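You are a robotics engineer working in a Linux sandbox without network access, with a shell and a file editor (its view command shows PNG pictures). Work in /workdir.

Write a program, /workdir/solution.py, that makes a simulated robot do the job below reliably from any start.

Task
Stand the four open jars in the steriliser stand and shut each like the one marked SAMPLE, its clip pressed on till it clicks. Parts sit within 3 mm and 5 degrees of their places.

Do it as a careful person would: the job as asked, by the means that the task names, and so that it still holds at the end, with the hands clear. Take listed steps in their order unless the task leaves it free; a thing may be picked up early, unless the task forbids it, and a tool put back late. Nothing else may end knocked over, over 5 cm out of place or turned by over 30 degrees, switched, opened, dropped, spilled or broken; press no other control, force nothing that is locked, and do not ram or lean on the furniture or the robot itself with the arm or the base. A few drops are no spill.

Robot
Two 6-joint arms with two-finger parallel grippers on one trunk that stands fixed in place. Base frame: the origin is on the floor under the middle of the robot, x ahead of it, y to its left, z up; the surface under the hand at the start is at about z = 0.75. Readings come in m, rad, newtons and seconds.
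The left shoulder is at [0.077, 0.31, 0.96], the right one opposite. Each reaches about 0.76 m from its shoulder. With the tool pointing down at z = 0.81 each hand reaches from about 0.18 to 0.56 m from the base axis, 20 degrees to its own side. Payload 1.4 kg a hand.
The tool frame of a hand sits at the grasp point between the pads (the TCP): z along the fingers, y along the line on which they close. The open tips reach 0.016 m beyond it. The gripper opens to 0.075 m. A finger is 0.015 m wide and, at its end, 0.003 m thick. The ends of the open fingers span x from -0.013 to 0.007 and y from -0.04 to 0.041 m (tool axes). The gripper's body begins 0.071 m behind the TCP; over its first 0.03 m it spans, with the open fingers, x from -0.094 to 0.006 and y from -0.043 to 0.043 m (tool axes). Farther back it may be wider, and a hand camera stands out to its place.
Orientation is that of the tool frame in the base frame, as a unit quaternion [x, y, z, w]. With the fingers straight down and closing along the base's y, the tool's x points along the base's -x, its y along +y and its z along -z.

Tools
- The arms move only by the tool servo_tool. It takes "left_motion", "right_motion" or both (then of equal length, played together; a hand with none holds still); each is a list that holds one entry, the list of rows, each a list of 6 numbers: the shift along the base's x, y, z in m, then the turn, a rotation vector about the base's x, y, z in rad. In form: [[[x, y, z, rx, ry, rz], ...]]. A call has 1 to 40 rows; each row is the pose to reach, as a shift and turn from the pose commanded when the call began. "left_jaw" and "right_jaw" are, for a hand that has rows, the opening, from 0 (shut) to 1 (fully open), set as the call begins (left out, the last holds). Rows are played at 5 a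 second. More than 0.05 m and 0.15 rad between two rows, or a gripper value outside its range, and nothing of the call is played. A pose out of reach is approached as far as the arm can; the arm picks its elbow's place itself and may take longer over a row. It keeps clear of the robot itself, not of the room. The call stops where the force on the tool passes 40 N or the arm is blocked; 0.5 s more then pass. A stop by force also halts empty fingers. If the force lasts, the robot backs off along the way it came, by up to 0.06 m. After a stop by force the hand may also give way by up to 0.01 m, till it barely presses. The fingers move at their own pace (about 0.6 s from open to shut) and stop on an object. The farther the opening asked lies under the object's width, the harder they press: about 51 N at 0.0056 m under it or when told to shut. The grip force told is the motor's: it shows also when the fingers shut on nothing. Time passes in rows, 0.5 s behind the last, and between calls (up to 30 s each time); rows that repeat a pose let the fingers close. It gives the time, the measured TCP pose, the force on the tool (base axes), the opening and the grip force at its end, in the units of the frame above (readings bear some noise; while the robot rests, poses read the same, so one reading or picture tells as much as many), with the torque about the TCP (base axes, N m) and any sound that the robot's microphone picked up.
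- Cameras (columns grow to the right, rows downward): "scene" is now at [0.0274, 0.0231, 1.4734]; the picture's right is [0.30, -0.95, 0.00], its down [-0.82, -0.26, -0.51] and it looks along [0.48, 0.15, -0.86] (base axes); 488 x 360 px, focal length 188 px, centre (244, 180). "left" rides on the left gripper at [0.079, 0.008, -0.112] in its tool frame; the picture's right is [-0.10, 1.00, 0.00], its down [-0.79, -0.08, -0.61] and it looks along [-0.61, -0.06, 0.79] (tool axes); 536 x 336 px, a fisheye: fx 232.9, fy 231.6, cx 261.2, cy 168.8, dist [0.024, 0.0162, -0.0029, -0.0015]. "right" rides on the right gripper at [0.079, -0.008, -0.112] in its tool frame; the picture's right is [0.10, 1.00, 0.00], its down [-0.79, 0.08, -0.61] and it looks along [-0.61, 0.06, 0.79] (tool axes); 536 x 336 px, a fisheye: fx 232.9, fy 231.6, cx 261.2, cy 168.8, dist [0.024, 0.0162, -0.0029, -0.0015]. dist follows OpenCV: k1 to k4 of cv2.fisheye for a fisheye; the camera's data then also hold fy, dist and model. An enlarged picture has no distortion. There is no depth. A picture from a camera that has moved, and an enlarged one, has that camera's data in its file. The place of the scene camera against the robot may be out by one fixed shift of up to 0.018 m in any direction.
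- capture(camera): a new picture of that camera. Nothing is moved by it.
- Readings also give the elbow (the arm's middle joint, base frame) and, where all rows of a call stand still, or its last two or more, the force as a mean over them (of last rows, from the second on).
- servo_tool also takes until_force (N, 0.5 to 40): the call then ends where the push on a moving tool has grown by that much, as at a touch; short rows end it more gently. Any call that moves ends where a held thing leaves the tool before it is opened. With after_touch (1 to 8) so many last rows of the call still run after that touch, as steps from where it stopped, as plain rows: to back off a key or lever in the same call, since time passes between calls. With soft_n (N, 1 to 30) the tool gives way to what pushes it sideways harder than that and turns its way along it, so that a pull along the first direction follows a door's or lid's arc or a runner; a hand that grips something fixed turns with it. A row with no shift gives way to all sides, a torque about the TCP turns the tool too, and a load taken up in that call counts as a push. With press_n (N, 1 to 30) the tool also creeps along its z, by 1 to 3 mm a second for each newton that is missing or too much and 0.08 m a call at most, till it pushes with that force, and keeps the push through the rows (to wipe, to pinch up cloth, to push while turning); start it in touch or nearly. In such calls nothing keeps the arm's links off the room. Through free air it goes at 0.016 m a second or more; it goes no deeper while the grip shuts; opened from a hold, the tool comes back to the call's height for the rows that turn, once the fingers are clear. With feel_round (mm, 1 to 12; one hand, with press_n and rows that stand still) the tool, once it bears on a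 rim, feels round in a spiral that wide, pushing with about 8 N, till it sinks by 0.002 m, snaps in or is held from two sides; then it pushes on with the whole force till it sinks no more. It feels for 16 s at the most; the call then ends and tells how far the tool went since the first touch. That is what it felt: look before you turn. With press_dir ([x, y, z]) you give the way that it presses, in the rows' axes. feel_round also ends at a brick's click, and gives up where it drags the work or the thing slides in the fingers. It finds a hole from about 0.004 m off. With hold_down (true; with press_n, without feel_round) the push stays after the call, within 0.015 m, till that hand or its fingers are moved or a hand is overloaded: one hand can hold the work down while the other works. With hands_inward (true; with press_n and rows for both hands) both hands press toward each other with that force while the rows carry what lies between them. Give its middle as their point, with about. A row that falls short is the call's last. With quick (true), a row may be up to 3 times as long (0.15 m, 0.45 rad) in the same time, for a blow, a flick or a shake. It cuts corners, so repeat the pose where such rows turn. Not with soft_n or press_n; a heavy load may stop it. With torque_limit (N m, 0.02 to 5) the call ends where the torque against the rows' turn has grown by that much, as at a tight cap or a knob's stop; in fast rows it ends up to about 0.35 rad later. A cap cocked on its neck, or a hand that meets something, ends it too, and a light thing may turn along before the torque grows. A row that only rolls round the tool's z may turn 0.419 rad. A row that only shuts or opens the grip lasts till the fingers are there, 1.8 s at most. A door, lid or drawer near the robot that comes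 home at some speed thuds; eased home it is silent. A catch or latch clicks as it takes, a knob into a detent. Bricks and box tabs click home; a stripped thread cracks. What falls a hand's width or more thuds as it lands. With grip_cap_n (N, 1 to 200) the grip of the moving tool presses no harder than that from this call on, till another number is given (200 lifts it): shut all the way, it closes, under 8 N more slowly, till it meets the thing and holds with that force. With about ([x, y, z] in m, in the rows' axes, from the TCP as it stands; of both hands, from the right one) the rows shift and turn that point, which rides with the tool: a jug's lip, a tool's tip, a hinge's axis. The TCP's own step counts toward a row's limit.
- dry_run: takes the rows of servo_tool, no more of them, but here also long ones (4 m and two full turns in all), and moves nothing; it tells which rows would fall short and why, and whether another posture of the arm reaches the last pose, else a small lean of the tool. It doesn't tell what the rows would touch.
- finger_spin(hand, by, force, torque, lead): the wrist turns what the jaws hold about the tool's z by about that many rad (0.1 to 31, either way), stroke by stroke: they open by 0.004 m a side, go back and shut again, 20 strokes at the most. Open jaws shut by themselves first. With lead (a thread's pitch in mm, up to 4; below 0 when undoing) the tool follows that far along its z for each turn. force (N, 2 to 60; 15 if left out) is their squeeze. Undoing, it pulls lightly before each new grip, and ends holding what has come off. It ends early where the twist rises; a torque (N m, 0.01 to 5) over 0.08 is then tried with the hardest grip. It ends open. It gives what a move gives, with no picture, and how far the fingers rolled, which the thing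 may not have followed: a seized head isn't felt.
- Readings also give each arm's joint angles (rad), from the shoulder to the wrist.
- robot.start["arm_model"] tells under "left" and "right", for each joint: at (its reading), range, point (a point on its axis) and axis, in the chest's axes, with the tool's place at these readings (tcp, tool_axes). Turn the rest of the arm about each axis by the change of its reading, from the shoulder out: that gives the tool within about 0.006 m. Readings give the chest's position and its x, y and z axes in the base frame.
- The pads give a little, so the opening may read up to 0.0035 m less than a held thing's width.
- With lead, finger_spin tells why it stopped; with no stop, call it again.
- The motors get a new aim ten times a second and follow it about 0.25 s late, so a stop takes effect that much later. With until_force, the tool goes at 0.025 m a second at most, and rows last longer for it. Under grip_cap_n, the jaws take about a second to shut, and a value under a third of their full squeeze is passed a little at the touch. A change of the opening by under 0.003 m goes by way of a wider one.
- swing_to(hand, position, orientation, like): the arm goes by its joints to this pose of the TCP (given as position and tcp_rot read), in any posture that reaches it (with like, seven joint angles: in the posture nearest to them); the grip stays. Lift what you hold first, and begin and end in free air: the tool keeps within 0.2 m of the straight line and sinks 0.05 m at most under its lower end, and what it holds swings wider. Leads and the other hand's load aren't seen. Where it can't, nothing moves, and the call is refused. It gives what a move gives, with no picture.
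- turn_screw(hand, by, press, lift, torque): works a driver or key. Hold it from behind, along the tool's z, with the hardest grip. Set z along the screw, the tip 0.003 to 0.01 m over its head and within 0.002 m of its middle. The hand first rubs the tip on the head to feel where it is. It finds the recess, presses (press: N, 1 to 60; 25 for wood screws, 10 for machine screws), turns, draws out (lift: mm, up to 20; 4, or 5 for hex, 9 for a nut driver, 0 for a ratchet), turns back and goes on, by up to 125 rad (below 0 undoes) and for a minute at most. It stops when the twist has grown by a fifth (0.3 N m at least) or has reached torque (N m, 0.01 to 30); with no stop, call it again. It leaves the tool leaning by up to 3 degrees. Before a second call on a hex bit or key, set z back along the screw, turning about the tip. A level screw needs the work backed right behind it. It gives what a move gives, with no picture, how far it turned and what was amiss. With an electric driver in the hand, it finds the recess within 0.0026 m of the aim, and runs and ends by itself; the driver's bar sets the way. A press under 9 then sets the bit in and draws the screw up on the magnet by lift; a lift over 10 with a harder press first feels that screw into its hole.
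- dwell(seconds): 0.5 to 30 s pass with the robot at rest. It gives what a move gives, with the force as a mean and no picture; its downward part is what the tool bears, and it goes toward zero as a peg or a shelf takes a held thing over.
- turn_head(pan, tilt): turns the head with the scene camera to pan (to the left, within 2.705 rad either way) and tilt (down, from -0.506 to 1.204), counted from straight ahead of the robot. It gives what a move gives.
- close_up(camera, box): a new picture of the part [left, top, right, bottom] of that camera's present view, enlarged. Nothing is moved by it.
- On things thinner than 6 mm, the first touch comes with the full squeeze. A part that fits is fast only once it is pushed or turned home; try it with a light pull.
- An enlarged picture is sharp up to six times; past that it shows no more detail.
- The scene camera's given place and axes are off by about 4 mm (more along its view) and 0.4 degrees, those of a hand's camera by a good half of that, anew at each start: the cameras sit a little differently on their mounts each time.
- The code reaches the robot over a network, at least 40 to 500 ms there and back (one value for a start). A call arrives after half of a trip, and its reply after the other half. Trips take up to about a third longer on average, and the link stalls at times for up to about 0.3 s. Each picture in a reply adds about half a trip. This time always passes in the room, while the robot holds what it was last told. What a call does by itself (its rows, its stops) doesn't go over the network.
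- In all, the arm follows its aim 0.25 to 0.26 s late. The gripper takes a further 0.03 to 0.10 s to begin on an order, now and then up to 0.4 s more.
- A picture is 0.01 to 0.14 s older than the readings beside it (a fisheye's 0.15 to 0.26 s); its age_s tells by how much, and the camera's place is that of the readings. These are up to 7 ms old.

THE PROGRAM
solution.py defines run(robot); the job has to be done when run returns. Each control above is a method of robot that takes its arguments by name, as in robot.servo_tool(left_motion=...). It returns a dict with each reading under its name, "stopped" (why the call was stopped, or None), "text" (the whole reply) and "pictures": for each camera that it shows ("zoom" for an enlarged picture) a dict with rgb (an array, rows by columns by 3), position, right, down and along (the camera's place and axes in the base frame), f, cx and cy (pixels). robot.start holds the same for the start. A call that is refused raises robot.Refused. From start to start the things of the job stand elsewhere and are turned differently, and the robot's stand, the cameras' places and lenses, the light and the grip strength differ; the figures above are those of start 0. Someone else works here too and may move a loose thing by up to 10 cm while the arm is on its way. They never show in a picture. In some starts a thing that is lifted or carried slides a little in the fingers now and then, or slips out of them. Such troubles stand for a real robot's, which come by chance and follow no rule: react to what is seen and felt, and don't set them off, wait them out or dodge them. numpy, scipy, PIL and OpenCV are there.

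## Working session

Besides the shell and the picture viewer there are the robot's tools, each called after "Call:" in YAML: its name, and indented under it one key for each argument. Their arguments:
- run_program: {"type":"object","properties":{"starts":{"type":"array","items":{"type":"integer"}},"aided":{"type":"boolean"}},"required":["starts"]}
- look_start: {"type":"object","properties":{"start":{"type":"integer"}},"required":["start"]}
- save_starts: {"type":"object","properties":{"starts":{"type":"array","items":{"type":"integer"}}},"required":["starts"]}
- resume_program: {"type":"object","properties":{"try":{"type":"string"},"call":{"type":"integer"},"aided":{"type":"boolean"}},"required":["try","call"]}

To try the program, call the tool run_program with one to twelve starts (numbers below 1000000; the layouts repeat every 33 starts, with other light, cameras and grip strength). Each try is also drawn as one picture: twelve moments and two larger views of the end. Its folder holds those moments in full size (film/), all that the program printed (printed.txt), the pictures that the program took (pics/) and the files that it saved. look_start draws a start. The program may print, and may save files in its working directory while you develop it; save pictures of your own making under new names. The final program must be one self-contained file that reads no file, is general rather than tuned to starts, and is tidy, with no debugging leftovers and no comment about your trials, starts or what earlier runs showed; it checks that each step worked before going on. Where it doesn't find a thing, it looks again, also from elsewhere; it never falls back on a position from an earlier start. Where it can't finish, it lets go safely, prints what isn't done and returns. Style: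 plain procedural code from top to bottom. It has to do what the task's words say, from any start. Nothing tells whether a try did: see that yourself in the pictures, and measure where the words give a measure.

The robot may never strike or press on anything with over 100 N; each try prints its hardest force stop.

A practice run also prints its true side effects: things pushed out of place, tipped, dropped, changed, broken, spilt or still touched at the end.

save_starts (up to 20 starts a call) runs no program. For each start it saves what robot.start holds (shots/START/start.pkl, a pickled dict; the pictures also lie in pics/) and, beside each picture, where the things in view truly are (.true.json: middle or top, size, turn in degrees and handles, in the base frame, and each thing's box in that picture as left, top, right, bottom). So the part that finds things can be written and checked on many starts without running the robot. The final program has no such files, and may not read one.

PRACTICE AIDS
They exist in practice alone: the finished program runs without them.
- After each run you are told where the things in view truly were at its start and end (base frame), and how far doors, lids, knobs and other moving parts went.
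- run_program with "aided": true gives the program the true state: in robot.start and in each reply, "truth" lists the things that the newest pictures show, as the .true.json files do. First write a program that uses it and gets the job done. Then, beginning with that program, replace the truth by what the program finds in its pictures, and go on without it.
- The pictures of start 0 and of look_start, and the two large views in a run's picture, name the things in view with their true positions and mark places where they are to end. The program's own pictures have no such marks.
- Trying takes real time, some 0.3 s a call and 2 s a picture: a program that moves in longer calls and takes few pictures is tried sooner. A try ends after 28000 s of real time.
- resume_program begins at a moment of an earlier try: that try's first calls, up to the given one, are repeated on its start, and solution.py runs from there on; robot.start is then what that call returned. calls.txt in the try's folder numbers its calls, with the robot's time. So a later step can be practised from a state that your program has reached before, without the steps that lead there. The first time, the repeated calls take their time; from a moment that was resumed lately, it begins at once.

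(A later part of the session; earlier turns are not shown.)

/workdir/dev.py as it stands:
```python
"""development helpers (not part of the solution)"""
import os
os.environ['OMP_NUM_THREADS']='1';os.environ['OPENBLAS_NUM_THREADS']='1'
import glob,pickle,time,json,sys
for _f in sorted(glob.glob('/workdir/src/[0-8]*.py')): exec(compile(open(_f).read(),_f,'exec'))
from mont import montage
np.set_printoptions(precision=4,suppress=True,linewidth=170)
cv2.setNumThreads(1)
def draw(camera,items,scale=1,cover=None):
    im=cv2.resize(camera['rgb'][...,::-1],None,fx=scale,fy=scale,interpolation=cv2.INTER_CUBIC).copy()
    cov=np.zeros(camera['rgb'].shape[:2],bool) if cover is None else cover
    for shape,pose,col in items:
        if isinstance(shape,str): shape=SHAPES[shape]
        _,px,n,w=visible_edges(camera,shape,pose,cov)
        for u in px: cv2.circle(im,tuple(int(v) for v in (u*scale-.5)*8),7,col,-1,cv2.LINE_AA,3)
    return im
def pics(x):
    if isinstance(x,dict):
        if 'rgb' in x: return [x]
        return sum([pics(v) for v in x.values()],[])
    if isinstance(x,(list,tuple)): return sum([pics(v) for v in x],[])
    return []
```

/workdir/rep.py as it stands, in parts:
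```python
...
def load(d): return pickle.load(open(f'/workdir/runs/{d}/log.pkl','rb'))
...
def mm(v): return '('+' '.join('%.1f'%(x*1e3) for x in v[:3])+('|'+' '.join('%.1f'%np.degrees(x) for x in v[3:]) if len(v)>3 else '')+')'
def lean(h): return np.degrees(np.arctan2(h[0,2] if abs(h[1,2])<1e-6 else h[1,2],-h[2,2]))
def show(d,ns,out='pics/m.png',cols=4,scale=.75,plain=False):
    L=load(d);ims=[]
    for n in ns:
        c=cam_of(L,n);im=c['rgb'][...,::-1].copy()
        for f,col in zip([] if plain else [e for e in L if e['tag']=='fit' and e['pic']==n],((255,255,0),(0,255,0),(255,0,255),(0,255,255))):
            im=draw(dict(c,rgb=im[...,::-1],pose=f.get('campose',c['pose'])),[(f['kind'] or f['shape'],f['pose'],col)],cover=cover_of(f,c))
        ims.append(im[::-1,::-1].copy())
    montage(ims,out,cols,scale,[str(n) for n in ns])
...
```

Call:
run_program:
  starts: [3,18,20,7,2,5]

```text
start 3: the program ran to its end; ended at 1370 s after 681 calls; force stops 0; side effects: none; picture: runs/019_start3/film.png
truly, at the start (base frame, m): steriliser stand middle [0.406, 0.11, 0.783], turned -90.0 degrees; ratatouille jar middle [0.337, 0.285, 0.799], turned -94.0 degrees; orange rubber ring middle [0.274, 0.474, 0.777], turned 90.0 degrees; glass jar lid middle [0.342, -0.177, 0.769], turned -173.0 degrees; ratatouille jar middle [0.241, 0.288, 0.799], turned -6.0 degrees; orange rubber ring middle [0.348, 0.475, 0.777], turned 105.0 degrees; glass jar lid middle [0.249, -0.093, 0.769], turned 110.0 degrees; ratatouille jar middle [0.578, 0.218, 0.787], turned -115.0 degrees; orange rubber ring middle [0.422, 0.475, 0.777], turned 120.0 degrees; glass jar lid middle [0.581, -0.105, 0.757], turned 142.0 degrees; ratatouille jar middle [0.222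, 0.121, 0.799], turned 28.0 degrees; orange rubber ring middle [0.496, 0.475, 0.777], turned 135.0 degrees; glass jar lid middle [0.578, -0.206, 0.757], turned 180.0 degrees; steel spring clip middle [0.497, -0.071, 0.783], turned 119.0 degrees; steel spring clip middle [0.423, -0.138, 0.783], turned 82.0 degrees; steel spring clip middle [0.591, -0.013, 0.771], turned 121.0 degrees
truly, at the end (base frame, m): steriliser stand middle [0.406, 0.109, 0.783], turned -90.0 degrees; ratatouille jar middle [0.455, 0.063, 0.803], turned -124.0 degrees; orange rubber ring middle [0.361, 0.099, 0.819], turned -14.0 degrees; glass jar lid middle [0.454, 0.159, 0.84], turned -127.0 degrees; ratatouille jar middle [0.454, 0.159, 0.803], turned 3.0 degrees; orange rubber ring middle [0.456, 0.063, 0.831], turned 27.0 degrees; glass jar lid middle [0.456, 0.064, 0.84], turned 155.0 degrees; ratatouille jar middle [0.36, 0.157, 0.803], turned -131.0 degrees; orange rubber ring middle [0.454, 0.159, 0.831], turned 74.0 degrees; glass jar lid middle [0.398, 0.06, 0.795], turned -94.0 degrees; ratatouille jar middle [0.359, 0.072, 0.809], turned -3.0 degrees; orange rubber ring middle [0.359, 0.157, 0.831], turned 89.0 degrees; glass jar lid middle [0.413, 0.055, 0.795], turned -94.0 degrees; steel spring clip middle [0.497, -0.071, 0.783], turned 119.0 degrees; steel spring clip middle [0.423, -0.138, 0.783], turned 82.0 degrees; steel spring clip middle [0.454, 0.159, 0.84], turned 151.0 degrees

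start 18: the program ran to its end; ended at 1046 s after 508 calls; force stops 0; side effects: jar clip is still touched; picture: runs/019_start18/film.png
truly, at the start (base frame, m): steriliser stand middle [0.41, 0.11, 0.783], turned -90.0 degrees; ratatouille jar middle [0.32, 0.285, 0.799], turned -90.0 degrees; orange rubber ring middle [0.279, 0.475, 0.777], turned 90.0 degrees; glass jar lid middle [0.287, -0.233, 0.769], turned 84.0 degrees; ratatouille jar middle [0.32, 0.38, 0.799], turned -25.0 degrees; orange rubber ring middle [0.353, 0.475, 0.777], turned 105.0 degrees; glass jar lid middle [0.241, -0.107, 0.769], turned 22.0 degrees; ratatouille jar middle [0.498, 0.278, 0.799], turned 128.0 degrees; orange rubber ring middle [0.427, 0.475, 0.777], turned 120.0 degrees; glass jar lid middle [0.499, -0.104, 0.769], turned -54.0 degrees; ratatouille jar middle [0.225, 0.241, 0.799], turned -8.0 degrees; orange rubber ring middle [0.501, 0.475, 0.777], turned 135.0 degrees; glass jar lid middle [0.396, -0.057, 0.769], turned -152.0 degrees; steel spring clip middle [0.279, 0.085, 0.783], turned 91.0 degrees; steel spring clip middle [0.581, -0.201, 0.771], turned 141.0 degrees; steel spring clip middle [0.481, -0.193, 0.783], turned -12.0 degrees
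truly, at the end (base frame, m): steriliser stand middle [0.41, 0.11, 0.783], turned -90.0 degrees; ratatouille jar middle [0.364, 0.062, 0.803], turned -120.0 degrees; orange rubber ring middle [0.363, 0.063, 0.831], turned 13.0 degrees; glass jar lid middle [0.364, 0.157, 0.84], turned 114.0 degrees; ratatouille jar middle [0.459, 0.158, 0.803], turned -55.0 degrees; orange rubber ring middle [0.459, 0.062, 0.831], turned 43.0 degrees; glass jar lid middle [0.46, 0.157, 0.84], turned 81.0 degrees; orange rubber ring middle [0.459, 0.157, 0.831], turned 74.0 degrees; glass jar lid middle [0.363, 0.062, 0.84], turned -39.0 degrees; ratatouille jar middle [0.364, 0.157, 0.803], turned -23.0 degrees; orange rubber ring middle [0.364, 0.157, 0.831], turned 89.0 degrees; glass jar lid middle [0.46, 0.061, 0.84], turned -123.0 degrees; steel spring clip middle [0.276, 0.088, 0.806], turned 92.0 degrees; steel spring clip middle [0.581, -0.201, 0.771], turned 141.0 degrees; steel spring clip middle [0.481, -0.193, 0.783], turned -12.0 degrees; steel spring clip middle [0.459, 0.062, 0.84], turned 135.0 degrees
tion.py", line 1351, in work
    carry_out(robot, world, move)
    ~~~~~~~~~^^^^^^^^^^^^^^^^^^^^
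  File "solution.py", line 1334, in carry_out
    and put(robot, world, arm, thing, move["hold"], move["goal"], stack))
        ~~~^^^^^^^^^^^^^^^^^^^^^^^^^^^^^^^^^^^^^^^^^^^^^^^^^^^^^^^^^^^^^
  File "solution.py", line 1415, in put
    r=_put(*a);note('put',ok=r,pose=a[3]['pose'],off=min([(np.linalg.inv(a[1]['stand'])@a[3]['pose'])[:3,3]-[*c,SEATS[a[3]['kind']]] for c in CUP_PLACES],key=np.linalg.norm));return r
  File "solution.py", line 1275, in put
    goal = hover_over(robot, world, arm, thing, hold, goal, stack)
  File "solution.py", line 1224, in hover_over
    planned = goal @ np.linalg.inv(arm["tip"])
              ~~~~~^~~~~~~~~~~~~~~~~~~~~~~~~~~
ValueError: matmul: Input operand 0 does not have enough dimensions (has 0, gufunc core with signature (n?,k),(k,m?)->(n?,m?) requires 1)

start 20: the program ran to its end; ended at 1074 s after 553 calls; force stops 6, the hardest at 40 N; side effects: none; picture: runs/019_start20/film.png
truly, at the start (base frame, m): steriliser stand middle [0.505, 0.045, 0.783], turned -91.0 degrees; ratatouille jar middle [0.321, 0.23, 0.799], turned -103.0 degrees; orange rubber ring middle [0.381, 0.412, 0.777], turned 89.0 degrees; glass jar lid middle [0.354, -0.172, 0.769], turned -103.0 degrees; ratatouille jar middle [0.417, 0.213, 0.799], turned -4.0 degrees; orange rubber ring middle [0.455, 0.411, 0.777], turned 104.0 degrees; glass jar lid middle [0.32, -0.308, 0.769], turned -137.0 degrees; ratatouille jar middle [0.683, 0.238, 0.787], turned 114.0 degrees; orange rubber ring middle [0.529, 0.409, 0.777], turned 119.0 degrees; glass jar lid middle [0.317, 0.01, 0.769], turned -77.0 degrees; ratatouille jar middle [0.497, 0.246, 0.799], turned 84.0 degrees; orange rubber ring middle [0.603, 0.408, 0.777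], turned 134.0 degrees; glass jar lid middle [0.628, -0.141, 0.769], turned -103.0 degrees; steel spring clip middle [0.519, -0.215, 0.783], turned -41.0 degrees; steel spring clip middle [0.458, -0.206, 0.783], turned 78.0 degrees; steel spring clip middle [0.693, -0.237, 0.771], turned 69.0 degrees
truly, at the end (base frame, m): steriliser stand middle [0.506, 0.045, 0.783], turned -91.0 degrees; ratatouille jar middle [0.459, 0.094, 0.803], turned -89.0 degrees; orange rubber ring middle [0.459, 0.095, 0.831], turned 60.0 degrees; glass jar lid middle [0.354, -0.172, 0.769], turned -103.0 degrees; ratatouille jar middle [0.457, -0.002, 0.803], turned -48.0 degrees; orange rubber ring middle [0.457, -0.002, 0.831], turned 93.0 degrees; glass jar lid middle [0.32, -0.308, 0.769], turned -137.0 degrees; ratatouille jar middle [0.554, -0.003, 0.803], turned 53.0 degrees; orange rubber ring middle [0.556, 0.092, 0.831], turned 118.0 degrees; glass jar lid middle [0.567, 0.09, 0.843], turned -34.0 degrees; orange rubber ring middle [0.554, -0.002, 0.831], turned 54.0 degrees; glass jar lid middle [0.554, -0.002, 0.84], turned -88.0 degrees; steel spring clip middle [0.519, -0.215, 0.783], turned -41.0 degrees; steel spring clip middle [0.458, -0.206, 0.783], turned 78.0 degrees; steel spring clip middle [0.693, -0.237, 0.771], turned 69.0 degrees; steel spring clip middle [0.536, -0.139, 0.783], turned -155.0 degrees
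ot travel(robot, arm, hover_joints(arm, tool, hover), heights_of(world), opening=hold["opening"]):
           ~~~~~~^^^^^^^^^^^^^^^^^^^^^^^^^^^^^^^^^^^^^^^^^^^^^^^^^^^^^^^^^^^^^^^^^^^^^^^^^^^^^^^^^^^^^^^^
  File "solution.py", line 543, in travel
    return play(robot, arm, rows, opening) and arrive(robot, arm, path[-1], goal)
           ~~~~^^^^^^^^^^^^^^^^^^^^^^^^^^^
  File "solution.py", line 1405, in play
    r=_play(robot,arm,rows,opening)
  File "solution.py", line 175, in play
    reply = robot.servo_tool(**options)
  File "solution.py", line 1381, in f
    _N[0]+=1;rep=getattr(s.r,name)(**k)
                 ~~~~~~~~~~~~~~~~~^^^^^
           ~~~~~~~~~~~~^^
Refused: row 10 steps farther than a row can; nothing moved

start 7: the program ran to its end; ended at 977 s after 500 calls; force stops 0; side effects: jar clip is still touched; picture: runs/019_start7/film.png
truly, at the start (base frame, m): steriliser stand middle [0.51, 0.16, 0.783], turned -90.0 degrees; ratatouille jar middle [0.334, 0.357, 0.799], turned 12.0 degrees; orange rubber ring middle [0.379, 0.525, 0.777], turned 90.0 degrees; glass jar lid middle [0.349, 0.098, 0.769], turned 126.0 degrees; ratatouille jar middle [0.697, 0.361, 0.787], turned 142.0 degrees; orange rubber ring middle [0.453, 0.525, 0.777], turned 105.0 degrees; glass jar lid middle [0.324, -0.097, 0.769], turned 110.0 degrees; ratatouille jar middle [0.677, 0.208, 0.787], turned -79.0 degrees; orange rubber ring middle [0.527, 0.525, 0.777], turned 120.0 degrees; glass jar lid middle [0.462, -0.006, 0.769], turned -139.0 degrees; ratatouille jar middle [0.518, 0.351, 0.799], turned 53.0 degrees; orange rubber ring middle [0.601, 0.525, 0.777], turned 135.0 degrees; glass jar lid middle [0.459, -0.129, 0.769], turned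 -102.0 degrees; steel spring clip middle [0.32, 0.19, 0.783], turned -76.0 degrees; steel spring clip middle [0.603, -0.015, 0.783], turned -22.0 degrees; steel spring clip middle [0.696, -0.14, 0.771], turned -10.0 degrees
truly, at the end (base frame, m): steriliser stand middle [0.51, 0.16, 0.783], turned -90.0 degrees; ratatouille jar middle [0.557, 0.207, 0.803], turned -23.0 degrees; orange rubber ring middle [0.557, 0.208, 0.831], turned 29.0 degrees; glass jar lid middle [0.558, 0.11, 0.84], turned 140.0 degrees; ratatouille jar middle [0.462, 0.208, 0.803], turned 127.0 degrees; orange rubber ring middle [0.462, 0.113, 0.831], turned 108.0 degrees; glass jar lid middle [0.462, 0.112, 0.84], turned 155.0 degrees; ratatouille jar middle [0.462, 0.112, 0.803], turned -79.0 degrees; orange rubber ring middle [0.557, 0.111, 0.831], turned 128.0 degrees; glass jar lid middle [0.557, 0.207, 0.84], turned -124.0 degrees; ratatouille jar middle [0.557, 0.111, 0.803], turned 28.0 degrees; orange rubber ring middle [0.463, 0.208, 0.831], turned 119.0 degrees; glass jar lid middle [0.464, 0.208, 0.84], turned -71.0 degrees; steel spring clip middle [0.32, 0.19, 0.783], turned -76.0 degrees; steel spring clip middle [0.6, -0.013, 0.804], turned -22.0 degrees; steel spring clip middle [0.696, -0.14, 0.771], turned -10.0 degrees
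tion.py", line 1351, in work
    carry_out(robot, world, move)
    ~~~~~~~~~^^^^^^^^^^^^^^^^^^^^
  File "solution.py", line 1334, in carry_out
    and put(robot, world, arm, thing, move["hold"], move["goal"], stack))
        ~~~^^^^^^^^^^^^^^^^^^^^^^^^^^^^^^^^^^^^^^^^^^^^^^^^^^^^^^^^^^^^^
  File "solution.py", line 1415, in put
    r=_put(*a);note('put',ok=r,pose=a[3]['pose'],off=min([(np.linalg.inv(a[1]['stand'])@a[3]['pose'])[:3,3]-[*c,SEATS[a[3]['kind']]] for c in CUP_PLACES],key=np.linalg.norm));return r
  File "solution.py", line 1275, in put
    goal = hover_over(robot, world, arm, thing, hold, goal, stack)
  File "solution.py", line 1224, in hover_over
    planned = goal @ np.linalg.inv(arm["tip"])
              ~~~~~^~~~~~~~~~~~~~~~~~~~~~~~~~~
ValueError: matmul: Input operand 0 does not have enough dimensions (has 0, gufunc core with signature (n?,k),(k,m?)->(n?,m?) requires 1)

start 2: the program ran to its end; ended at 1643 s after 825 calls; force stops 0; side effects: none; picture: runs/019_start2/film.png
truly, at the start (base frame, m): steriliser stand middle [0.46, 0.16, 0.783], turned -90.0 degrees; ratatouille jar middle [0.677, 0.34, 0.778], turned 90.0 degrees; orange rubber ring middle [0.329, 0.525, 0.777], turned 90.0 degrees; glass jar lid middle [0.3, -0.196, 0.769], turned 122.0 degrees; ratatouille jar middle [0.519, 0.35, 0.799], turned -67.0 degrees; orange rubber ring middle [0.403, 0.525, 0.777], turned 105.0 degrees; glass jar lid middle [0.32, -0.105, 0.769], turned -90.0 degrees; ratatouille jar middle [0.631, 0.244, 0.787], turned -44.0 degrees; orange rubber ring middle [0.477, 0.525, 0.777], turned 120.0 degrees; glass jar lid middle [0.267, 0.015, 0.769], turned -50.0 degrees; ratatouille jar middle [0.279, 0.24, 0.799], turned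 -71.0 degrees; orange rubber ring middle [0.551, 0.525, 0.777], turned 135.0 degrees; glass jar lid middle [0.53, -0.104, 0.769], turned -90.0 degrees; steel spring clip middle [0.628, -0.006, 0.771], turned -41.0 degrees; steel spring clip middle [0.411, -0.207, 0.783], turned -176.0 degrees; steel spring clip middle [0.298, 0.153, 0.783], turned 7.0 degrees
truly, at the end (base frame, m): steriliser stand middle [0.46, 0.16, 0.783], turned -90.0 degrees; ratatouille jar middle [0.411, 0.208, 0.803], turned 23.0 degrees; orange rubber ring middle [0.509, 0.209, 0.831], turned 42.0 degrees; glass jar lid middle [0.412, 0.113, 0.84], turned -175.0 degrees; ratatouille jar middle [0.51, 0.111, 0.803], turned 54.0 degrees; orange rubber ring middle [0.51, 0.11, 0.831], turned -180.0 degrees; glass jar lid middle [0.511, 0.111, 0.84], turned 91.0 degrees; ratatouille jar middle [0.412, 0.113, 0.803], turned -59.0 degrees; orange rubber ring middle [0.411, 0.113, 0.831], turned 59.0 degrees; glass jar lid middle [0.509, 0.21, 0.84], turned -6.0 degrees; ratatouille jar middle [0.51, 0.209, 0.803], turned -72.0 degrees; orange rubber ring middle [0.412, 0.209, 0.831], turned 51.0 degrees; glass jar lid middle [0.411, 0.208, 0.84], turned -30.0 degrees; steel spring clip middle [0.628, -0.006, 0.771], turned -41.0 degrees; steel spring clip middle [0.411, -0.207, 0.783], turned -176.0 degrees; steel spring clip middle [0.564, 0.089, 0.783], turned 115.0 degrees

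start 5: the program ran to its end; ended at 907 s after 435 calls; force stops 0; side effects: jar clip is still touched; picture: runs/019_start5/film.png
truly, at the start (base frame, m): steriliser stand middle [0.51, 0.06, 0.783], turned -90.0 degrees; ratatouille jar middle [0.443, 0.266, 0.799], turned -95.0 degrees; orange rubber ring middle [0.379, 0.425, 0.777], turned 90.0 degrees; glass jar lid middle [0.355, -0.095, 0.769], turned -169.0 degrees; ratatouille jar middle [0.331, 0.165, 0.799], turned 71.0 degrees; orange rubber ring middle [0.453, 0.425, 0.777], turned 105.0 degrees; glass jar lid middle [0.328, -0.193, 0.769], turned 33.0 degrees; ratatouille jar middle [0.597, 0.244, 0.799], turned 132.0 degrees; orange rubber ring middle [0.527, 0.425, 0.777], turned 120.0 degrees; glass jar lid middle [0.363, -0.297, 0.769], turned 0.0 degrees; ratatouille jar middle [0.676, 0.131, 0.787], turned 43.0 degrees; orange rubber ring middle [0.601, 0.425, 0.777], turned 135.0 degrees; glass jar lid middle [0.455, -0.205, 0.769], turned -90.0 degrees; steel spring clip middle [0.642, -0.148, 0.777], turned 16.0 degrees; steel spring clip middle [0.693, -0.212, 0.771], turned 81.0 degrees; steel spring clip middle [0.469, -0.267, 0.783], turned 175.0 degrees
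truly, at the end (base frame, m): steriliser stand middle [0.51, 0.06, 0.783], turned -90.0 degrees; ratatouille jar middle [0.461, 0.011, 0.803], turned -127.0 degrees; orange rubber ring middle [0.462, 0.014, 0.837], turned 28.0 degrees; glass jar lid middle [0.558, 0.011, 0.84], turned -169.0 degrees; ratatouille jar middle [0.557, 0.108, 0.803], turned 70.0 degrees; orange rubber ring middle [0.463, 0.109, 0.831], turned 30.0 degrees; glass jar lid middle [0.556, 0.109, 0.84], turned 48.0 degrees; ratatouille jar middle [0.558, 0.011, 0.803], turned 101.0 degrees; orange rubber ring middle [0.557, 0.108, 0.831], turned 88.0 degrees; glass jar lid middle [0.464, 0.109, 0.84], turned 45.0 degrees; ratatouille jar middle [0.464, 0.109, 0.803], turned 42.0 degrees; orange rubber ring middle [0.558, 0.01, 0.831], turned 118.0 degrees; glass jar lid middle [0.455, -0.205, 0.769], turned -90.0 degrees; steel spring clip middle [0.642, -0.148, 0.777], turned 16.0 degrees; steel spring clip middle [0.693, -0.212, 0.771], turned 81.0 degrees; steel spring clip middle [0.467, -0.268, 0.807], turned 175.0 degrees
tion.py", line 1351, in work
    carry_out(robot, world, move)
    ~~~~~~~~~^^^^^^^^^^^^^^^^^^^^
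  File "solution.py", line 1334, in carry_out
    and put(robot, world, arm, thing, move["hold"], move["goal"], stack))
        ~~~^^^^^^^^^^^^^^^^^^^^^^^^^^^^^^^^^^^^^^^^^^^^^^^^^^^^^^^^^^^^^
  File "solution.py", line 1415, in put
    r=_put(*a);note('put',ok=r,pose=a[3]['pose'],off=min([(np.linalg.inv(a[1]['stand'])@a[3]['pose'])[:3,3]-[*c,SEATS[a[3]['kind']]] for c in CUP_PLACES],key=np.linalg.norm));return r
  File "solution.py", line 1275, in put
    goal = hover_over(robot, world, arm, thing, hold, goal, stack)
  File "solution.py", line 1224, in hover_over
    planned = goal @ np.linalg.inv(arm["tip"])
              ~~~~~^~~~~~~~~~~~~~~~~~~~~~~~~~~
ValueError: matmul: Input operand 0 does not have enough dimensions (has 0, gufunc core with signature (n?,k),(k,m?)->(n?,m?) requires 1)
```

```bash
cd /workdir; python3 rep.py b 019
```

```text
019_start18 t1046 [3, 3, 3, 3] loose ['clip', 'clip', 'clip', 'clip'] | 0:n67 Jl5 0.0 | 1:n99 Jl0 0.8 | 2:n133 Jl0 0.7 | 3:n163 Jl-5 0.7 | 4:n194 Rl5 1.4 | 5:n223 Rl0 0.3 | 6:n257 Rl0 0.4 | 7:n284 Rl0 1.1 | 8:n311 Ll5 NOTAKE | 9:n331 Ll10 1.6 | 10:n362 Ll5 0.7 | 11:n395 Lr10 0.6 | 12:n426 Ll25 1.1 | 13:n460 Cr25 4.0 NOPUT | 14:n499 Cl5
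019_start2 t1642 [3, 3, 3, 3] loose ['clip', 'clip'] | 0:n67 Jl5 0.6 | 1:n103 Jl0 1.0 | 2:n135 Jl25 2.3 | 3:n165 Jl120~ NOTAKE | 4:n183 Jl120~ NOTAKE | 5:n203 Jl120~ | 6:n232 Jl56 2.2 | 7:n266 Rl5 0.9 | 8:n296 Rl5 1.7 | 9:n324 Rl0 2.2 | 10:n350 Rl10 1.8 | 11:n385 Ll10 1.0 | 12:n415 Ll5 2.3 | 13:n448 Ll20 NOTAKE | 14:n460 Ll20 2.5 | 15:n489 Lr40 1.7 | 16:n517 Cl10 4.7 NOPUT | 17:n554 Cl20[577 stopped in row 4 (left hand): the arm was blocked; the commanded pose  ] 0.6 NOPUT | 18:n591 Cl10[615 stopped in row 1 (left hand): the arm was blocked; the commanded pose  ] 0.9 NOPUT | 19:n628 Cl10[653 stopped in row 4 (left hand): the arm was blocked; the commanded pose  ] 4.4 NOPUT | 20:n667 Cl20[697 stopped in row 4 (left hand): the arm was blocked; the commanded pose  ] 4.2 NOPUT | 21:n711 Cl20[743 stopped in row 4 (left hand): the arm was blocked; the commanded pose  ] 1.5 NOPUT | 22:n757 Cr44 NOTAKE | 23:n777 Cr46 NOTAKE | 24:n797 Cr46 NOTAKE | 25:n813 Cr42 NOTAKE
019_start20 t1072 [2, 3, 2, 2] loose ['clip', 'clip', 'clip', 'lid', 'lid'] | 0:n67 Jl30[75 stopped in row 7 (left hand): the held thing left the tool; the comman ] NOPUT | 1:n88 Jr30 NOTAKE | 2:n112 Jl40 NOTAKE | 3:n132 Jl42 1.3 | 4:n168 Jl20 0.6 | 5:n203 Jl10 1.3 | 6:n236 Jl0[248 stopped in row 7 (left hand): the held thing left the tool; the comman ] NOPUT | 7:n261 Jl0 1.8 | 8:n295 Rl30 2.4 | 9:n334 Rl20 1.3 | 10:n363 Rl10 0.6 | 11:n395 Rl0 1.2 | 12:n426 Lr25[428 stopped in row 3 (right hand): the force on the tool passed its limit  ] NOTAKE[430 stopped in row 5 (right hand): the force on the tool passed its limit  ] | 13:n437 Lr25[438 stopped in row 10 (right hand): the force on the tool passed its limit ] NOTAKE[440 stopped in row 9 (right hand): the force on the tool passed its limit  ] | 14:n447 Lr25[448 stopped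 in row 12 (right hand): the force on the tool passed its limit ] NOTAKE[450 stopped in row 6 (right hand): the force on the tool passed its limit  ] | 15:n457 Lr25 1.5 | 16:n490 Ll20 1.1 NOPUT | 17:n528 Ll20 NOTAKE | 18:n552 Ll20
019_start3 t1369 [4, 4, 2, 2] loose ['clip', 'clip', 'lid', 'lid'] | 0:n67 Jl5 0.8 | 1:n98 Jl0 NOTAKE | 2:n110 Jl0 2.0 | 3:n143 Jl-5 1.1 | 4:n173 Jl20 0.8 | 5:n209 Rl5 0.8 | 6:n242 Rl0 1.7 | 7:n269 Rl0 1.0 | 8:n295 Rl5 0.7 | 9:n331 Ll10 1.7 | 10:n365 Ll20 1.9 | 11:n398 Lr15 10.7 NOPUT | 12:n438 Ll15 1.0 NOPUT | 13:n474 Lr25 1.9 NOPUT | 14:n510 Ll0 NOTAKE | 15:n522 Lr10 5.6 NOPUT | 16:n558 Ll10 NOTAKE | 17:n570 Lr10 1.0 NOPUT | 18:n606 Cl10 1.6 | 19:n642 Cr40 1.6
019_start5 t907 [3, 3, 3, 1] loose ['clip', 'clip', 'clip', 'clip', 'ring', 'lid'] | 0:n67 Jl30 1.9 | 1:n98 Jl25 2.1 | 2:n131 Jl15 1.7 | 3:n167 Jl46 1.3 | 4:n199 Rl30 2.0 | 5:n239 Rl25 1.4 | 6:n270 Rl15 1.6 NOPUT | 7:n301 Rl5 1.3 | 8:n332 Lr30 1.9 | 9:n366 Ll25 2.7 | 10:n395 Lr30 1.2 | 11:n426 Cr30
019_start7 t976 [3, 3, 3, 3] loose ['clip', 'clip', 'clip', 'clip'] | 0:n67 Jl25 1.3 | 1:n99 Jl15 0.6 | 2:n132 Jl44 1.0 | 3:n165 Jl46 0.5 | 4:n199 Rl20[206 stopped in row 6 (left hand): the arm was blocked (forearm on somethin ] NOTAKE[210 stopped in row 7 (left hand): the arm was blocked; the commanded pose  ] | 5:n217 Rl20 NOTAKE | 6:n237 Rl20 1.8 | 7:n269 Rl15 1.6 | 8:n300 Rl5 0.7 | 9:n335 Rl30 0.7 | 10:n370 Ll25 2.0 | 11:n402 Ll20 1.4 | 12:n431 Ll10 0.5 | 13:n462 Ll30 0.8 | 14:n492 Cl40
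```

```bash
cd /workdir && python3 rep.py 019_start18 13 13; python3 rep.py 019_start2 16 18;  python3 - <<'E'
from rep import *
L=load('019_start18');print([e['n'] for e in L if e['tag']=='pic' and 460<e['n']<499])
L=load('019_start2');print([e['n'] for e in L if e['tag']=='pic' and 517<e['n']<628])
E
```

```text
#13 n460 t941 clip right 25° [593. -46. 750.]->[468.  65. 819.] SEAT cost 2.1 cpu 1
  fit464 refit clip 0.56 (-1.0 -3.2 -0.7|-1.6 2.5 -1.7)
  fit464 refit clip 0.56 (-1.0 -3.2 -0.7|-1.6 2.5 -1.7)
  creep (2.2 -1.2 -30.6) (2.3 0.7 -6.5) (1.1 1.0 -0.9) (1.2 0.9 -0.6) (-0.2 0.5 -0.7) rot [-1.1  2.9 -1.5]
  took True 16.6
  holes 474 (1.1 -0.6 0.1|0.0 -0.0 -0.1)
  fit474 held_part clip 0.66 (-2.9 -3.2 -1.5|-3.8 3.1 -0.2)
  fit474 held_part clip 0.67 (-3.0 -3.3 -1.6|-4.1 3.4 -0.2)
  fit474 stack_foot None 0.38 (0.3 -1.2 0.1|0.0 0.0 0.0)
  holes 478 (0.0 0.2 -0.2|0.0 -0.2 -0.0)
  fit478 held_part clip 0.68 (-0.1 0.0 0.1|0.1 0.0 -0.0)
  fit478 held_part clip 0.68 (-0.1 0.0 0.1|0.1 -0.1 -0.0)
  fit478 stack_foot None 0.37 (-0.1 -0.2 0.3|0.0 0.0 0.0)
  creep (0.7 0.8 -16.0) (-0.7 -0.7 -9.2) (0.7 0.3 0.3) rot [-1.2  1.6  0. ]
  creep (0.7 0.3 -28.7) (-0.4 -0.0 -8.2) (1.1 0.1 0.2) (-0.1 0.1 -0.3) rot [0.  0.4 0.1]
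  creep (-0.1 0.1 -4.3) (-0.1 -0.9 -3.1) (0.1 -0.6 -1.5) rot [0.1 0.4 0. ]
  !! 486 None ['heard: snap']
  play 486 press_home 4 (467.6 64.3 817.2) [  8.  62.  37.   7. -22.  17.] w16.6 -4
  play 487 press_home 5 (468.3 64.8 819.7) [ 1.  4.  2. -1. -2. -0.] w16.6 0.0
  holes 491 (1.0 -0.2 2.3|0.3 -0.1 -0.3)
  fit491 stack_foot None 0.38 (-0.2 -0.8 -0.1|0.0 0.0 0.0)
  fit491 refit clip 0.59 (-0.3 1.3 0.1|0.6 0.8 0.9)
  fit491 refit clip 0.59 (-1.9 -2.4 2.7|-1.0 0.3 -0.8)
  put False (466.5 60.8 821.2) (-0.5 -3.9 2.5)

#16 n517 t1073 clip left 10° [381. -38. 762.]->[505. 110. 819.] SEAT cost 0.6 cpu 1
  fit521 refit clip 0.60 (0.5 -0.7 0.9|1.0 -2.4 1.1)
  fit521 refit clip 0.59 (0.5 -0.7 0.8|1.0 -2.5 1.2)
  creep (-0.1 -1.8 -32.7) (1.1 -0.6 -5.5) (-1.0 0.5 -1.4) (-0.0 0.3 0.5) rot [ 0.4 -1.3 -0.1]
  took True 17.1
  holes 530 (0.2 -0.7 0.6|0.1 -0.0 0.0)
  fit530 held_part clip 0.64 (-1.2 0.6 0.7|0.7 1.2 -0.3)
  fit530 held_part clip 0.64 (-1.2 0.6 0.8|0.7 1.0 -0.3)
  fit530 stack_foot None 0.53 (0.1 -0.3 0.3|0.0 0.0 0.0)
  creep (3.2 -1.9 -12.7) (3.6 -2.0 2.6) (-1.9 1.6 1.5) (-2.4 1.1 2.2) (-2.4 1.2 2.3) (-2.5 1.2 2.4) (-2.6 1.2 2.6) rot [ 1.   1.7 -0.4]
  creep (-2.6 1.2 -26.4) (-0.4 0.4 -6.3) (0.4 0.3 -0.2) rot [-0.  -0.6 -0.3]
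  creep (0.4 0.3 -4.2) (0.6 0.0 -1.9) (0.3 0.1 -1.7) rot [-0.1 -0.7 -0.4]
  !! 541 None ['heard: snap']
  play 541 press_home 4 (503.6 109.5 817.3) [  7.  55.  35. -16. -13.  13.] w16.8 -4
  play 542 press_home 4 (504.1 109.1 819.7) [ 2.  4.  3. -3. -4.  1.] w16.8 0.0
  holes 546 (-0.2 -0.3 2.5|0.1 -0.2 -0.2)
  fit546 stack_foot None 0.43 (-0.2 0.6 0.6|0.0 0.0 0.0)
  fit546 refit clip 0.60 (0.1 -0.2 -0.6|-0.4 1.2 -0.3)
  fit546 refit clip 0.61 (4.0 -0.5 -4.1|-0.5 -1.0 0.1)
  put False (508.7 109.8 815.2) (4.7 0.4 -3.5)

#17 n554 t1147 clip left 20° [509. 110. 815.]->[505. 110. 819.] SEAT cost 5.2 cpu 1
  fit558 refit clip 0.59 (-4.0 -0.6 3.6|-0.1 2.7 -0.6)
  fit558 refit clip 0.59 (-4.1 -0.6 3.7|-0.0 2.7 -0.5)
  creep (-1.3 -0.5 -45.9) (0.8 0.3 -7.2) (0.2 -0.8 0.6) rot [ 1.   2.  -0.1]
  took True 62.4
  holes 566 (-0.1 0.3 1.2|0.0 -0.1 0.1)
  fit566 held_part clip 0.62 (-0.3 0.2 0.8|-0.5 2.0 0.1)
  fit566 held_part clip 0.62 (-0.3 0.4 0.8|-0.6 1.7 -0.4)
  fit566 stack_foot None 0.24 (-0.5 1.4 0.2|0.0 0.0 0.0)
  creep (7.1 -0.8 -5.8) (3.7 -1.9 4.8) (-0.7 0.6 4.7) rot [0.7 0.5 0.5]
  creep (-0.7 0.6 -24.3) (0.6 0.7 -3.2) (1.1 0.4 2.8) (0.6 0.4 2.6) rot [ 0.3 -1.3 -0.5]
  creep (0.6 0.4 -1.4) (0.7 0.3 -0.8) rot [ 0.3 -1.3 -0.5]
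  play 573 press_home 4 (503.5 109.2 816.4) [  8.  50.  35. -15. -17.  11.] w62.1 -4
  play 574 press_home 4 (502.6 108.6 815.0) [  9.  85.  60.  -9. -27.  10.] w62.4 -8
  play 575 press_home 4 (500.7 108.6 811.7) [  8. 123.  69.   9. -37.   8.] w62.1 -12
  play 576 press_home 4 (498.4 109.2 806.9) [  8. 156.  89.  22. -46.   9.] w62.1 -16
  !! 577 stopped in row 4 (left hand): the arm was blocked; the commanded pose is now the measured one []
  play 578 press_home 4 (502.9 109.1 818.7) [ 0.  2.  2. -1. -3.  1.] w62.1 -20
  play 579 press_home 4 (503.0 109.4 818.8) [-1.  0. -0. -0.  0.  0.] w62.1 0.0
  holes 583 (-0.5 -1.6 1.8|0.1 -0.0 -0.3)
  fit583 stack_foot None 0.44 (-1.5 -0.4 -0.1|0.0 0.0 0.0)
  fit583 refit clip 0.63 (0.2 -0.2 0.4|-0.5 0.4 1.5)
  fit583 refit clip 0.63 (0.2 -0.3 0.4|-0.6 0.5 1.6)
  put False (503.4 109.6 818.9) (-0.6 0.2 0.2)

#18 n591 t1217 clip left 10° [503. 110. 819.]->[503. 110. 819.] SEAT cost 4.4 cpu 0
  fit595 refit clip 0.61 (0.1 0.1 1.0|0.4 -0.3 -0.3)
  fit595 refit clip 0.61 (-0.0 0.2 1.1|0.5 -0.3 -0.3)
  creep (-0.8 0.4 -34.9) (1.1 -1.2 -3.4) (1.1 0.2 0.2) rot [ 0.4 -0.  -0. ]
  took True 15.0
  holes 603 (0.2 -0.0 1.5|0.0 -0.0 0.0)
  fit603 held_part clip 0.70 (-0.3 -0.0 -0.9|-1.8 2.8 -0.5)
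  fit603 held_part clip 0.70 (-0.3 0.1 -1.1|-1.8 2.9 -0.4)
  fit603 stack_foot None 0.21 (-0.3 -0.5 -0.0|0.0 0.0 0.0)
  creep (6.0 -2.8 0.5) (2.5 -1.0 1.2) (-0.6 0.3 1.7) rot [1.8 0.6 0.3]
  creep (-0.6 0.3 -27.3) (0.6 1.4 -6.9) (1.3 0.7 3.7) (0.9 0.5 3.6) (1.0 0.4 3.6) rot [ 1.7 -1.9  0. ]
  creep (1.0 0.4 -0.4) rot [ 1.7 -1.9  0. ]
  play 610 press_home 4 (502.0 109.0 816.2) [  6.  44.  32. -15.  -6.  14.] w15.0 -4
  play 611 press_home 4 (501.8 108.8 814.4) [  7.  78.  56. -10.  -7.  13.] w15.0 -8
  play 612 press_home 4 (499.6 109.1 811.4) [  8. 115.  69.  -3.  -5.  12.] w15.0 -12
  play 613 press_home 4 (499.2 108.9 809.6) [  8. 149.  96.   2.  -4.  12.] w15.0 -16
  play 614 press_home 4 (497.4 109.2 803.4) [  8. 177. 113.  11.   1.  10.] w15.0 -20
  !! 615 stopped in row 1 (left hand): the arm was blocked; the commanded pose is now the measured one []
  play 616 press_home 7 (502.4 108.4 817.8) [ 1.  2.  2. -1. -2.  2.] w15.0 0.0
  holes 620 (-0.0 -0.1 1.0|0.1 -0.1 -0.2)
  fit620 stack_foot None 0.39 (-0.3 0.1 0.7|0.0 0.0 0.0)
  fit620 refit clip 0.57 (0.7 -1.2 0.4|-1.8 -0.4 -0.9)
  fit620 refit clip 0.60 (0.8 0.2 -0.3|0.6 -0.7 0.3)
  put False (503.6 110.2 819.1) (-0.4 0.8 0.4)
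[464, 474, 478, 491]
[521, 530, 546, 558, 566, 583, 595, 603, 620]
```

```bash
cd /workdir && cat > t25.py <<'E'
from rep import *
for d in sorted(glob.glob('runs/%s*'%sys.argv[1])):
    d=os.path.basename(d);L=load(d)
    for i,e in enumerate(L):
        if e['tag']=='state': arms,world=pickle.loads(e['state'])
        if e['tag']=='move': mv=e;i0=i
        if e['tag']=='put' and mv['final'] and mv['kind'] in sys.argv[2]:
            cr=[x for x in L[i0:i] if x['tag']=='crept']
            if len(cr)<2: continue
            R=world['stand'][:3,:3];h=[x['step'] for x in L[i0:i] if x['tag']=='holes']
            hp=[x for x in L[i0:i] if x['tag']=='fit' and x['by'] in('held_part','<listcomp>')]
            print(d[4:],mv['n'],mv['kind'],mv['arm'][0],round(lean(mv['hold'])),'off',mm(R@e['off']),'kin',mm(-cr[-1]['miss']),'holes',[None if s is None else mm(s[:3]) for s in h],e['ok'])
E
python3 t25.py 019 jar
```

```text
start18 67 jar l 5 off (0.0 -0.0 1.0) kin (1.0 -0.7 1.6|-0.4 -0.5 0.0) holes ['(-0.2 0.2 0.6)', '(0.3 0.1 2.0)'] True
start18 99 jar l 0 off (-0.6 0.5 0.3) kin (-0.1 -0.1 1.5|-0.7 0.5 0.5) holes ['(-1.1 0.3 0.5)', '(-0.9 0.5 2.0)'] True
start18 133 jar l 0 off (0.4 -0.5 0.4) kin (0.4 -0.4 1.3|-0.1 -0.2 0.3) holes ['(-0.4 -0.4 0.5)', '(-0.8 1.0 1.3)'] True
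start18 163 jar l -5 off (0.7 -0.2 0.6) kin (0.4 -0.3 1.6|0.2 0.5 0.5) holes ['(-1.2 0.4 0.1)', '(-1.4 0.2 1.5)'] True
start2 67 jar l 5 off (0.3 0.5 0.7) kin (1.3 -0.6 1.7|-0.3 -0.7 0.7) holes ['(-0.0 -0.7 1.2)', '(0.4 -0.6 1.9)'] True
start2 103 jar l 0 off (1.0 0.4 0.3) kin (0.2 -0.1 1.0|-0.3 -0.0 0.2) holes ['(-0.0 -0.1 0.7)', '(-1.3 -0.5 1.9)'] True
start2 135 jar l 25 off (-1.8 1.4 -0.1) kin (-2.0 0.7 0.9|-0.4 -0.3 0.2) holes ['(0.1 -0.7 1.4)', '(-0.4 -1.0 1.3)'] True
start2 232 jar l 56 off (-1.9 1.1 -0.1) kin (-1.1 0.5 1.1|-0.6 -1.5 -0.2) holes ['(0.6 -0.2 2.5)', '(-0.5 -0.8 0.5)'] True
start20 132 jar l 42 off (1.3 0.0 0.0) kin (0.4 -0.2 1.3|-0.5 -0.1 0.0) holes ['(0.2 -1.2 1.7)', '(-0.5 -0.0 1.5)'] True
start20 168 jar l 20 off (0.6 0.2 0.2) kin (0.4 -0.1 0.9|-1.0 -0.2 -0.0) holes ['(-0.1 0.2 0.9)', '(-0.9 -0.6 1.5)'] True
start20 203 jar l 10 off (-0.5 1.2 0.5) kin (-0.6 0.4 1.2|-0.7 -0.1 0.4) holes ['(-0.1 -1.3 2.0)', '(0.0 -0.7 1.9)'] True
start20 261 jar l 0 off (-1.4 1.2 0.6) kin (-1.0 0.8 1.4|-0.3 0.4 0.7) holes ['(-1.2 -0.6 0.8)', '(-1.1 -0.1 1.4)'] True
start3 67 jar l 5 off (-0.6 0.5 0.6) kin (-0.1 -0.3 1.3|-0.7 -1.0 0.1) holes ['(-0.4 -0.2 1.0)', '(-0.2 0.5 1.0)'] True
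start3 110 jar l 0 off (-1.1 1.7 0.3) kin (-0.2 0.6 1.3|-0.6 -0.7 0.5) holes ['(-1.0 0.8 0.6)', '(-1.2 0.4 1.0)'] True
start3 143 jar l -5 off (1.0 -0.5 0.1) kin (0.6 -0.5 1.1|-0.1 -0.0 0.6) holes ['(-0.9 -0.4 1.1)', '(-0.9 0.2 1.1)'] True
start3 173 jar l 20 off (0.3 0.8 0.2) kin (1.1 0.1 1.7|-1.2 -0.6 0.6) holes ['(0.5 -1.2 0.4)', '(0.2 0.7 0.8)'] True
start5 67 jar l 30 off (-1.5 1.2 0.3) kin (-0.3 0.2 1.1|-0.2 -0.3 0.2) holes ['(0.8 -1.1 1.6)', '(-0.7 -0.6 0.7)'] True
start5 98 jar l 25 off (-1.4 1.6 0.3) kin (0.0 0.5 1.3|-0.8 -0.9 0.1) holes ['(0.1 -0.3 1.2)', '(-0.2 0.2 0.5)'] True
start5 131 jar l 15 off (-1.0 1.3 0.5) kin (-0.1 0.2 1.2|-1.1 -0.8 0.0) holes ['(-0.3 -0.2 1.3)', '(0.0 -0.7 0.4)'] True
start5 167 jar l 46 off (-0.9 1.0 0.3) kin (-0.3 0.2 1.1|-0.6 -0.7 0.4) holes ['(-0.0 -0.7 1.3)', '(-0.5 -0.7 0.5)'] True
start7 67 jar l 25 off (-0.9 0.9 0.1) kin (0.2 0.6 1.5|-0.8 -1.5 -0.1) holes ['(0.4 -0.5 1.0)', '(0.1 -0.2 0.5)'] True
start7 99 jar l 15 off (-0.1 0.6 0.0) kin (0.3 0.1 1.1|-0.4 -0.0 0.2) holes ['(0.3 0.1 1.0)', '(0.1 -1.3 0.7)'] True
start7 132 jar l 44 off (-0.5 0.8 0.1) kin (0.4 -0.1 1.5|-1.1 -1.4 0.4) holes ['(0.4 -1.1 1.2)', '(-0.1 -0.4 0.2)'] True
start7 165 jar l 46 off (-0.4 0.3 -0.0) kin (-0.0 0.0 1.0|-0.6 -0.8 0.1) holes ['(0.6 -0.5 1.4)', '(-0.7 -1.4 0.4)'] True
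```

```bash
cd /workdir && python3 rep.py 019_start3 11 13; python3 rep.py 019_start5 6 6; python3 rep.py 019_start20 16 16; python3 - <<'E'
from rep import *
L=load('019_start3');ns=[e['n'] for e in L if e['tag']=='pic' and 398<e['n']<510];print(ns);show('019_start3',ns,cols=5,scale=.7)
E
```

```text
#11 n398 t809 lid right 14° [ 587. -197.  750.]->[366.  71. 832.] SEAT cost 0.9 cpu 0
  fit402 refit lid 0.71 (-3.6 -2.4 -3.4|-1.1 0.5 -0.0)
  fit402 refit lid 0.71 (-3.7 -2.4 -3.4|-1.0 0.6 0.1)
  fit406 refit lid 0.72 (-0.2 0.1 -0.1|0.1 0.0 -0.0)
  fit406 refit lid 0.72 (-0.2 0.1 -0.1|0.1 0.1 -0.2)
  creep (0.6 0.3 -36.3) (-0.4 -1.1 -4.7) (-0.1 -0.8 -0.9) rot [ 0.3 -0.  -0.1]
  took True 57.0
  holes 414 (-0.6 0.8 0.6|0.2 -0.1 0.0)
  fit414 held_part lid 0.65 (0.2 0.3 -0.6|0.2 0.2 0.0)
  fit414 held_part lid 0.64 (0.3 0.4 -0.6|0.3 0.1 0.0)
  fit414 stack_foot None 0.22 (1.2 -0.4 0.1|0.0 0.0 0.0)
  creep (1.0 1.7 -21.2) (1.8 -1.0 -7.2) (-1.5 -3.7 -7.0) (-0.4 -7.6 -2.6) (-0.1 -10.4 -0.9) (-0.6 -11.3 -1.1) (-0.9 -12.7 -1.0) rot [-0.9  2.8 -2.1]
  creep (-0.9 -12.7 -7.5) (-0.4 -13.6 -7.7) (-1.1 -13.5 -7.4) (-1.6 -14.8 -6.9) (-0.8 -15.5 -6.5) rot [ 0.6  4.9 -2.6]
  creep (-0.8 -15.5 -10.5) (-0.8 -17.1 -9.8) (0.0 -17.8 -9.0) rot [ 2.   6.4 -3.1]
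  holes 430 (2.0 -1.4 2.0|0.3 0.1 -0.2)
  fit430 stack_foot None 0.21 (-0.4 -0.5 0.0|0.0 0.0 0.0)
  fit430 refit lid 0.30 (-0.1 3.4 0.2|3.9 2.3 -0.3)
  fit430 refit lid 0.53 (-1.8 11.3 3.4|21.4 5.5 -0.6)
  put False (364.5 82.1 835.9) (-1.0 10.6 3.4)

#12 n438 t887 lid left 14° [364.  82. 836.]->[366.  71. 832.] SEAT cost 3.9 cpu 0
  fit442 refit lid 0.61 (0.5 1.5 0.1|1.4 0.8 0.5)
  fit442 refit lid 0.61 (0.4 1.6 0.3|1.5 1.0 0.1)
  creep (0.5 1.0 -39.0) (-1.2 0.8 -6.9) (0.8 -1.1 0.6) rot [0.7 0.9 0.8]
  took True 56.6
  holes 450 (0.7 -1.3 0.5|-0.3 -0.1 0.1)
  fit450 held_part lid 0.63 (-0.2 0.0 1.3|0.3 1.1 0.0)
  fit450 held_part lid 0.63 (-0.3 0.1 1.4|0.4 1.2 0.0)
  fit450 stack_foot None 0.26 (-0.7 1.5 -0.2|0.0 0.0 0.0)
  creep (1.3 -2.2 -25.9) (-0.1 0.5 -7.4) (-0.5 -0.4 -4.4) (-0.5 0.1 -4.1) (-0.5 0.4 -4.0) (-1.9 0.5 -3.5) (-2.0 0.7 -3.3) rot [ 0.2  0.  -0.1]
  creep (-2.0 0.7 -9.8) (-2.9 0.5 -10.0) (-3.2 1.3 -9.2) (-3.2 1.2 -8.9) (-3.5 1.3 -8.8) rot [-0.3 -0.9 -0.3]
  creep (-3.5 1.3 -12.8) (-4.1 1.2 -13.0) (-5.6 1.9 -11.6) rot [-0.8 -1.5 -0.4]
  holes 466 (0.2 -1.3 1.1|-0.2 -0.3 -0.2)
  fit466 stack_foot None 0.23 (-1.0 2.0 -0.3|0.0 0.0 0.0)
  fit466 refit lid 0.33 (2.7 4.4 -0.1|0.8 -2.6 0.0)
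  fit466 refit lid 0.35 (2.5 6.6 -0.6|-9.9 -4.2 0.1)
  put False (366.3 70.8 832.5) (0.8 -0.6 0.0)

#13 n474 t956 lid right 25° [589. -96. 750.]->[366.  71. 832.] SEAT cost 1.5 cpu 0
  fit478 refit lid 0.75 (-2.6 -1.5 -3.4|-0.3 0.3 0.0)
  fit478 refit lid 0.75 (-2.6 -1.5 -3.4|-0.3 0.3 0.3)
  creep (-0.0 0.9 -33.7) (-0.8 0.0 -7.6) (-0.4 0.2 -0.7) rot [0.1 0.  0.1]
  took True 56.8
  holes 486 (0.3 0.7 0.5|0.2 -0.1 0.1)
  fit486 held_part lid 0.66 (-0.3 -0.4 -0.7|-0.0 0.1 -0.0)
  fit486 held_part lid 0.66 (-0.3 -0.4 -0.7|-0.0 0.1 -0.0)
  fit486 stack_foot None 0.26 (-0.1 -0.2 -0.0|0.0 0.0 0.0)
  creep (-0.2 1.4 -26.6) (0.0 -0.4 -6.6) (-0.7 -1.2 -3.3) (-0.5 -1.5 -2.9) (-0.9 -1.6 -2.4) (-1.0 -2.0 -2.2) (-1.0 -3.0 -1.9) rot [-0.9  1.  -0.1]
  creep (-1.0 -3.0 -8.4) (-1.2 -3.5 -8.3) (-1.4 -3.8 -7.8) (-1.9 -5.2 -7.6) (-2.8 -6.1 -7.4) rot [-1.   1.2 -0.2]
  creep (-2.8 -6.1 -11.4) (-2.7 -7.5 -11.4) (-2.7 -10.6 -9.5) rot [-1.3  1.5 -0.5]
  holes 502 (0.5 -0.1 1.4|0.4 0.0 -0.1)
  fit502 stack_foot None 0.19 (-0.3 -0.1 -0.1|0.0 0.0 0.0)
  fit502 refit lid 0.35 (-1.0 3.2 3.4|4.4 -1.9 -0.2)
  fit502 refit lid 0.36 (-1.6 2.3 4.1|3.7 1.2 -0.4)
  put False (364.6 73.1 836.6) (-0.8 1.7 4.1)

#6 n270 t564 ring left 14° [378. 424. 776.]->[461.  10. 830.] SEAT cost 0.5 cpu 0
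  fit274 refit ring 0.78 (-0.8 0.7 -0.7|-0.1 0.2 -0.0)
  fit274 refit ring 0.78 (-0.8 0.7 -0.7|-0.1 0.2 -0.0)
  creep (-2.9 -0.0 -36.8) (-1.2 -0.9 -7.0) (0.1 0.2 -1.9) (0.2 0.0 -1.8) (0.2 -0.1 -1.7) (0.2 -0.1 -1.6) (0.3 -0.2 -1.5) rot [ 0.3 -0.  -0.1]
  took True 4.9
  holes 286 (-0.4 -0.1 0.6|0.0 -0.1 0.1)
  fit286 held_part ring 0.28 (2.5 -1.2 1.0|-1.0 2.9 3.4)
  fit286 held_part ring 0.44 (5.5 -3.1 4.9|-2.2 12.1 1.8)
  fit286 stack_foot None 0.49 (0.5 -0.1 0.5|0.0 0.0 0.0)
  creep (1.6 -0.3 -22.4) (0.5 -0.1 -4.6) (-0.3 -0.1 -2.7) (0.5 -0.0 1.0) rot [ 0.7  0.9 -0.3]
  holes 293 (-0.3 -1.5 0.9|0.0 -0.2 -0.2)
  fit293 stack_foot None 0.37 (0.4 -0.2 0.5|0.0 0.0 0.0)
  fit293 refit ring 0.80 (0.1 -0.1 4.7|-12.3 3.6 0.2)
  fit293 refit ring 0.83 (-0.4 0.5 5.5|-12.2 4.1 -0.1)
  put False (461.8 10.7 835.5) (-0.5 1.6 6.0)

#16 n490 t957 lid left 20° [318.  -2. 762.]->[559.  80. 832.] SEAT cost 1.3 cpu 0
  fit494 refit lid 0.82 (-0.6 -1.5 1.9|-1.0 0.8 -0.2)
  fit494 refit lid 0.82 (-0.6 -1.5 2.0|-1.0 0.8 -0.2)
  creep (2.8 -0.6 -39.9) (3.1 -0.4 -10.8) (0.7 -1.8 0.9) (0.4 3.0 -0.6) (-1.4 0.3 0.1) rot [ 0.2  0.4 -0.2]
  took True 56.8
  holes 504 (-0.5 0.4 0.2|0.1 0.1 0.0)
  fit504 held_part lid 0.70 (-1.8 -0.1 -0.0|0.3 0.2 -0.0)
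  fit504 held_part lid 0.70 (-2.0 -0.0 0.1|0.3 0.3 -0.0)
  fit504 stack_foot None 0.60 (0.0 0.0 0.0|0.0 0.0 0.0)
  creep (6.4 -2.2 -22.7) (3.4 -1.5 -6.4) (-3.4 1.6 -3.1) (-2.3 2.8 -0.8) (-3.0 1.1 -0.4) (-2.9 3.1 -0.1) (-4.6 1.7 -0.9) rot [0.4 1.  0.1]
  creep (-4.6 1.7 -7.4) (-3.7 4.1 -4.0) (-4.8 1.2 -4.1) (-5.7 4.7 -3.8) (-7.1 2.1 -4.1) rot [-0.1  0.6  0. ]
  creep (-7.1 2.1 -8.1) (-6.1 4.6 -7.8) (-8.3 2.4 -7.4) rot [-0.3  0.2  0. ]
  holes 520 (-0.4 -1.6 2.1|0.3 -0.1 -0.4)
  fit520 stack_foot None 0.35 (0.5 -0.3 0.2|0.0 0.0 0.0)
  fit520 refit lid 0.33 (-0.3 -0.1 -0.2|2.3 5.5 -0.3)
  fit520 refit lid 0.32 (-0.9 -0.2 0.4|2.6 6.7 -0.3)
  put False (558.6 80.2 832.5) (1.1 0.2 0.0)
[402, 406, 414, 430, 442, 450, 466, 478, 486, 502]
```

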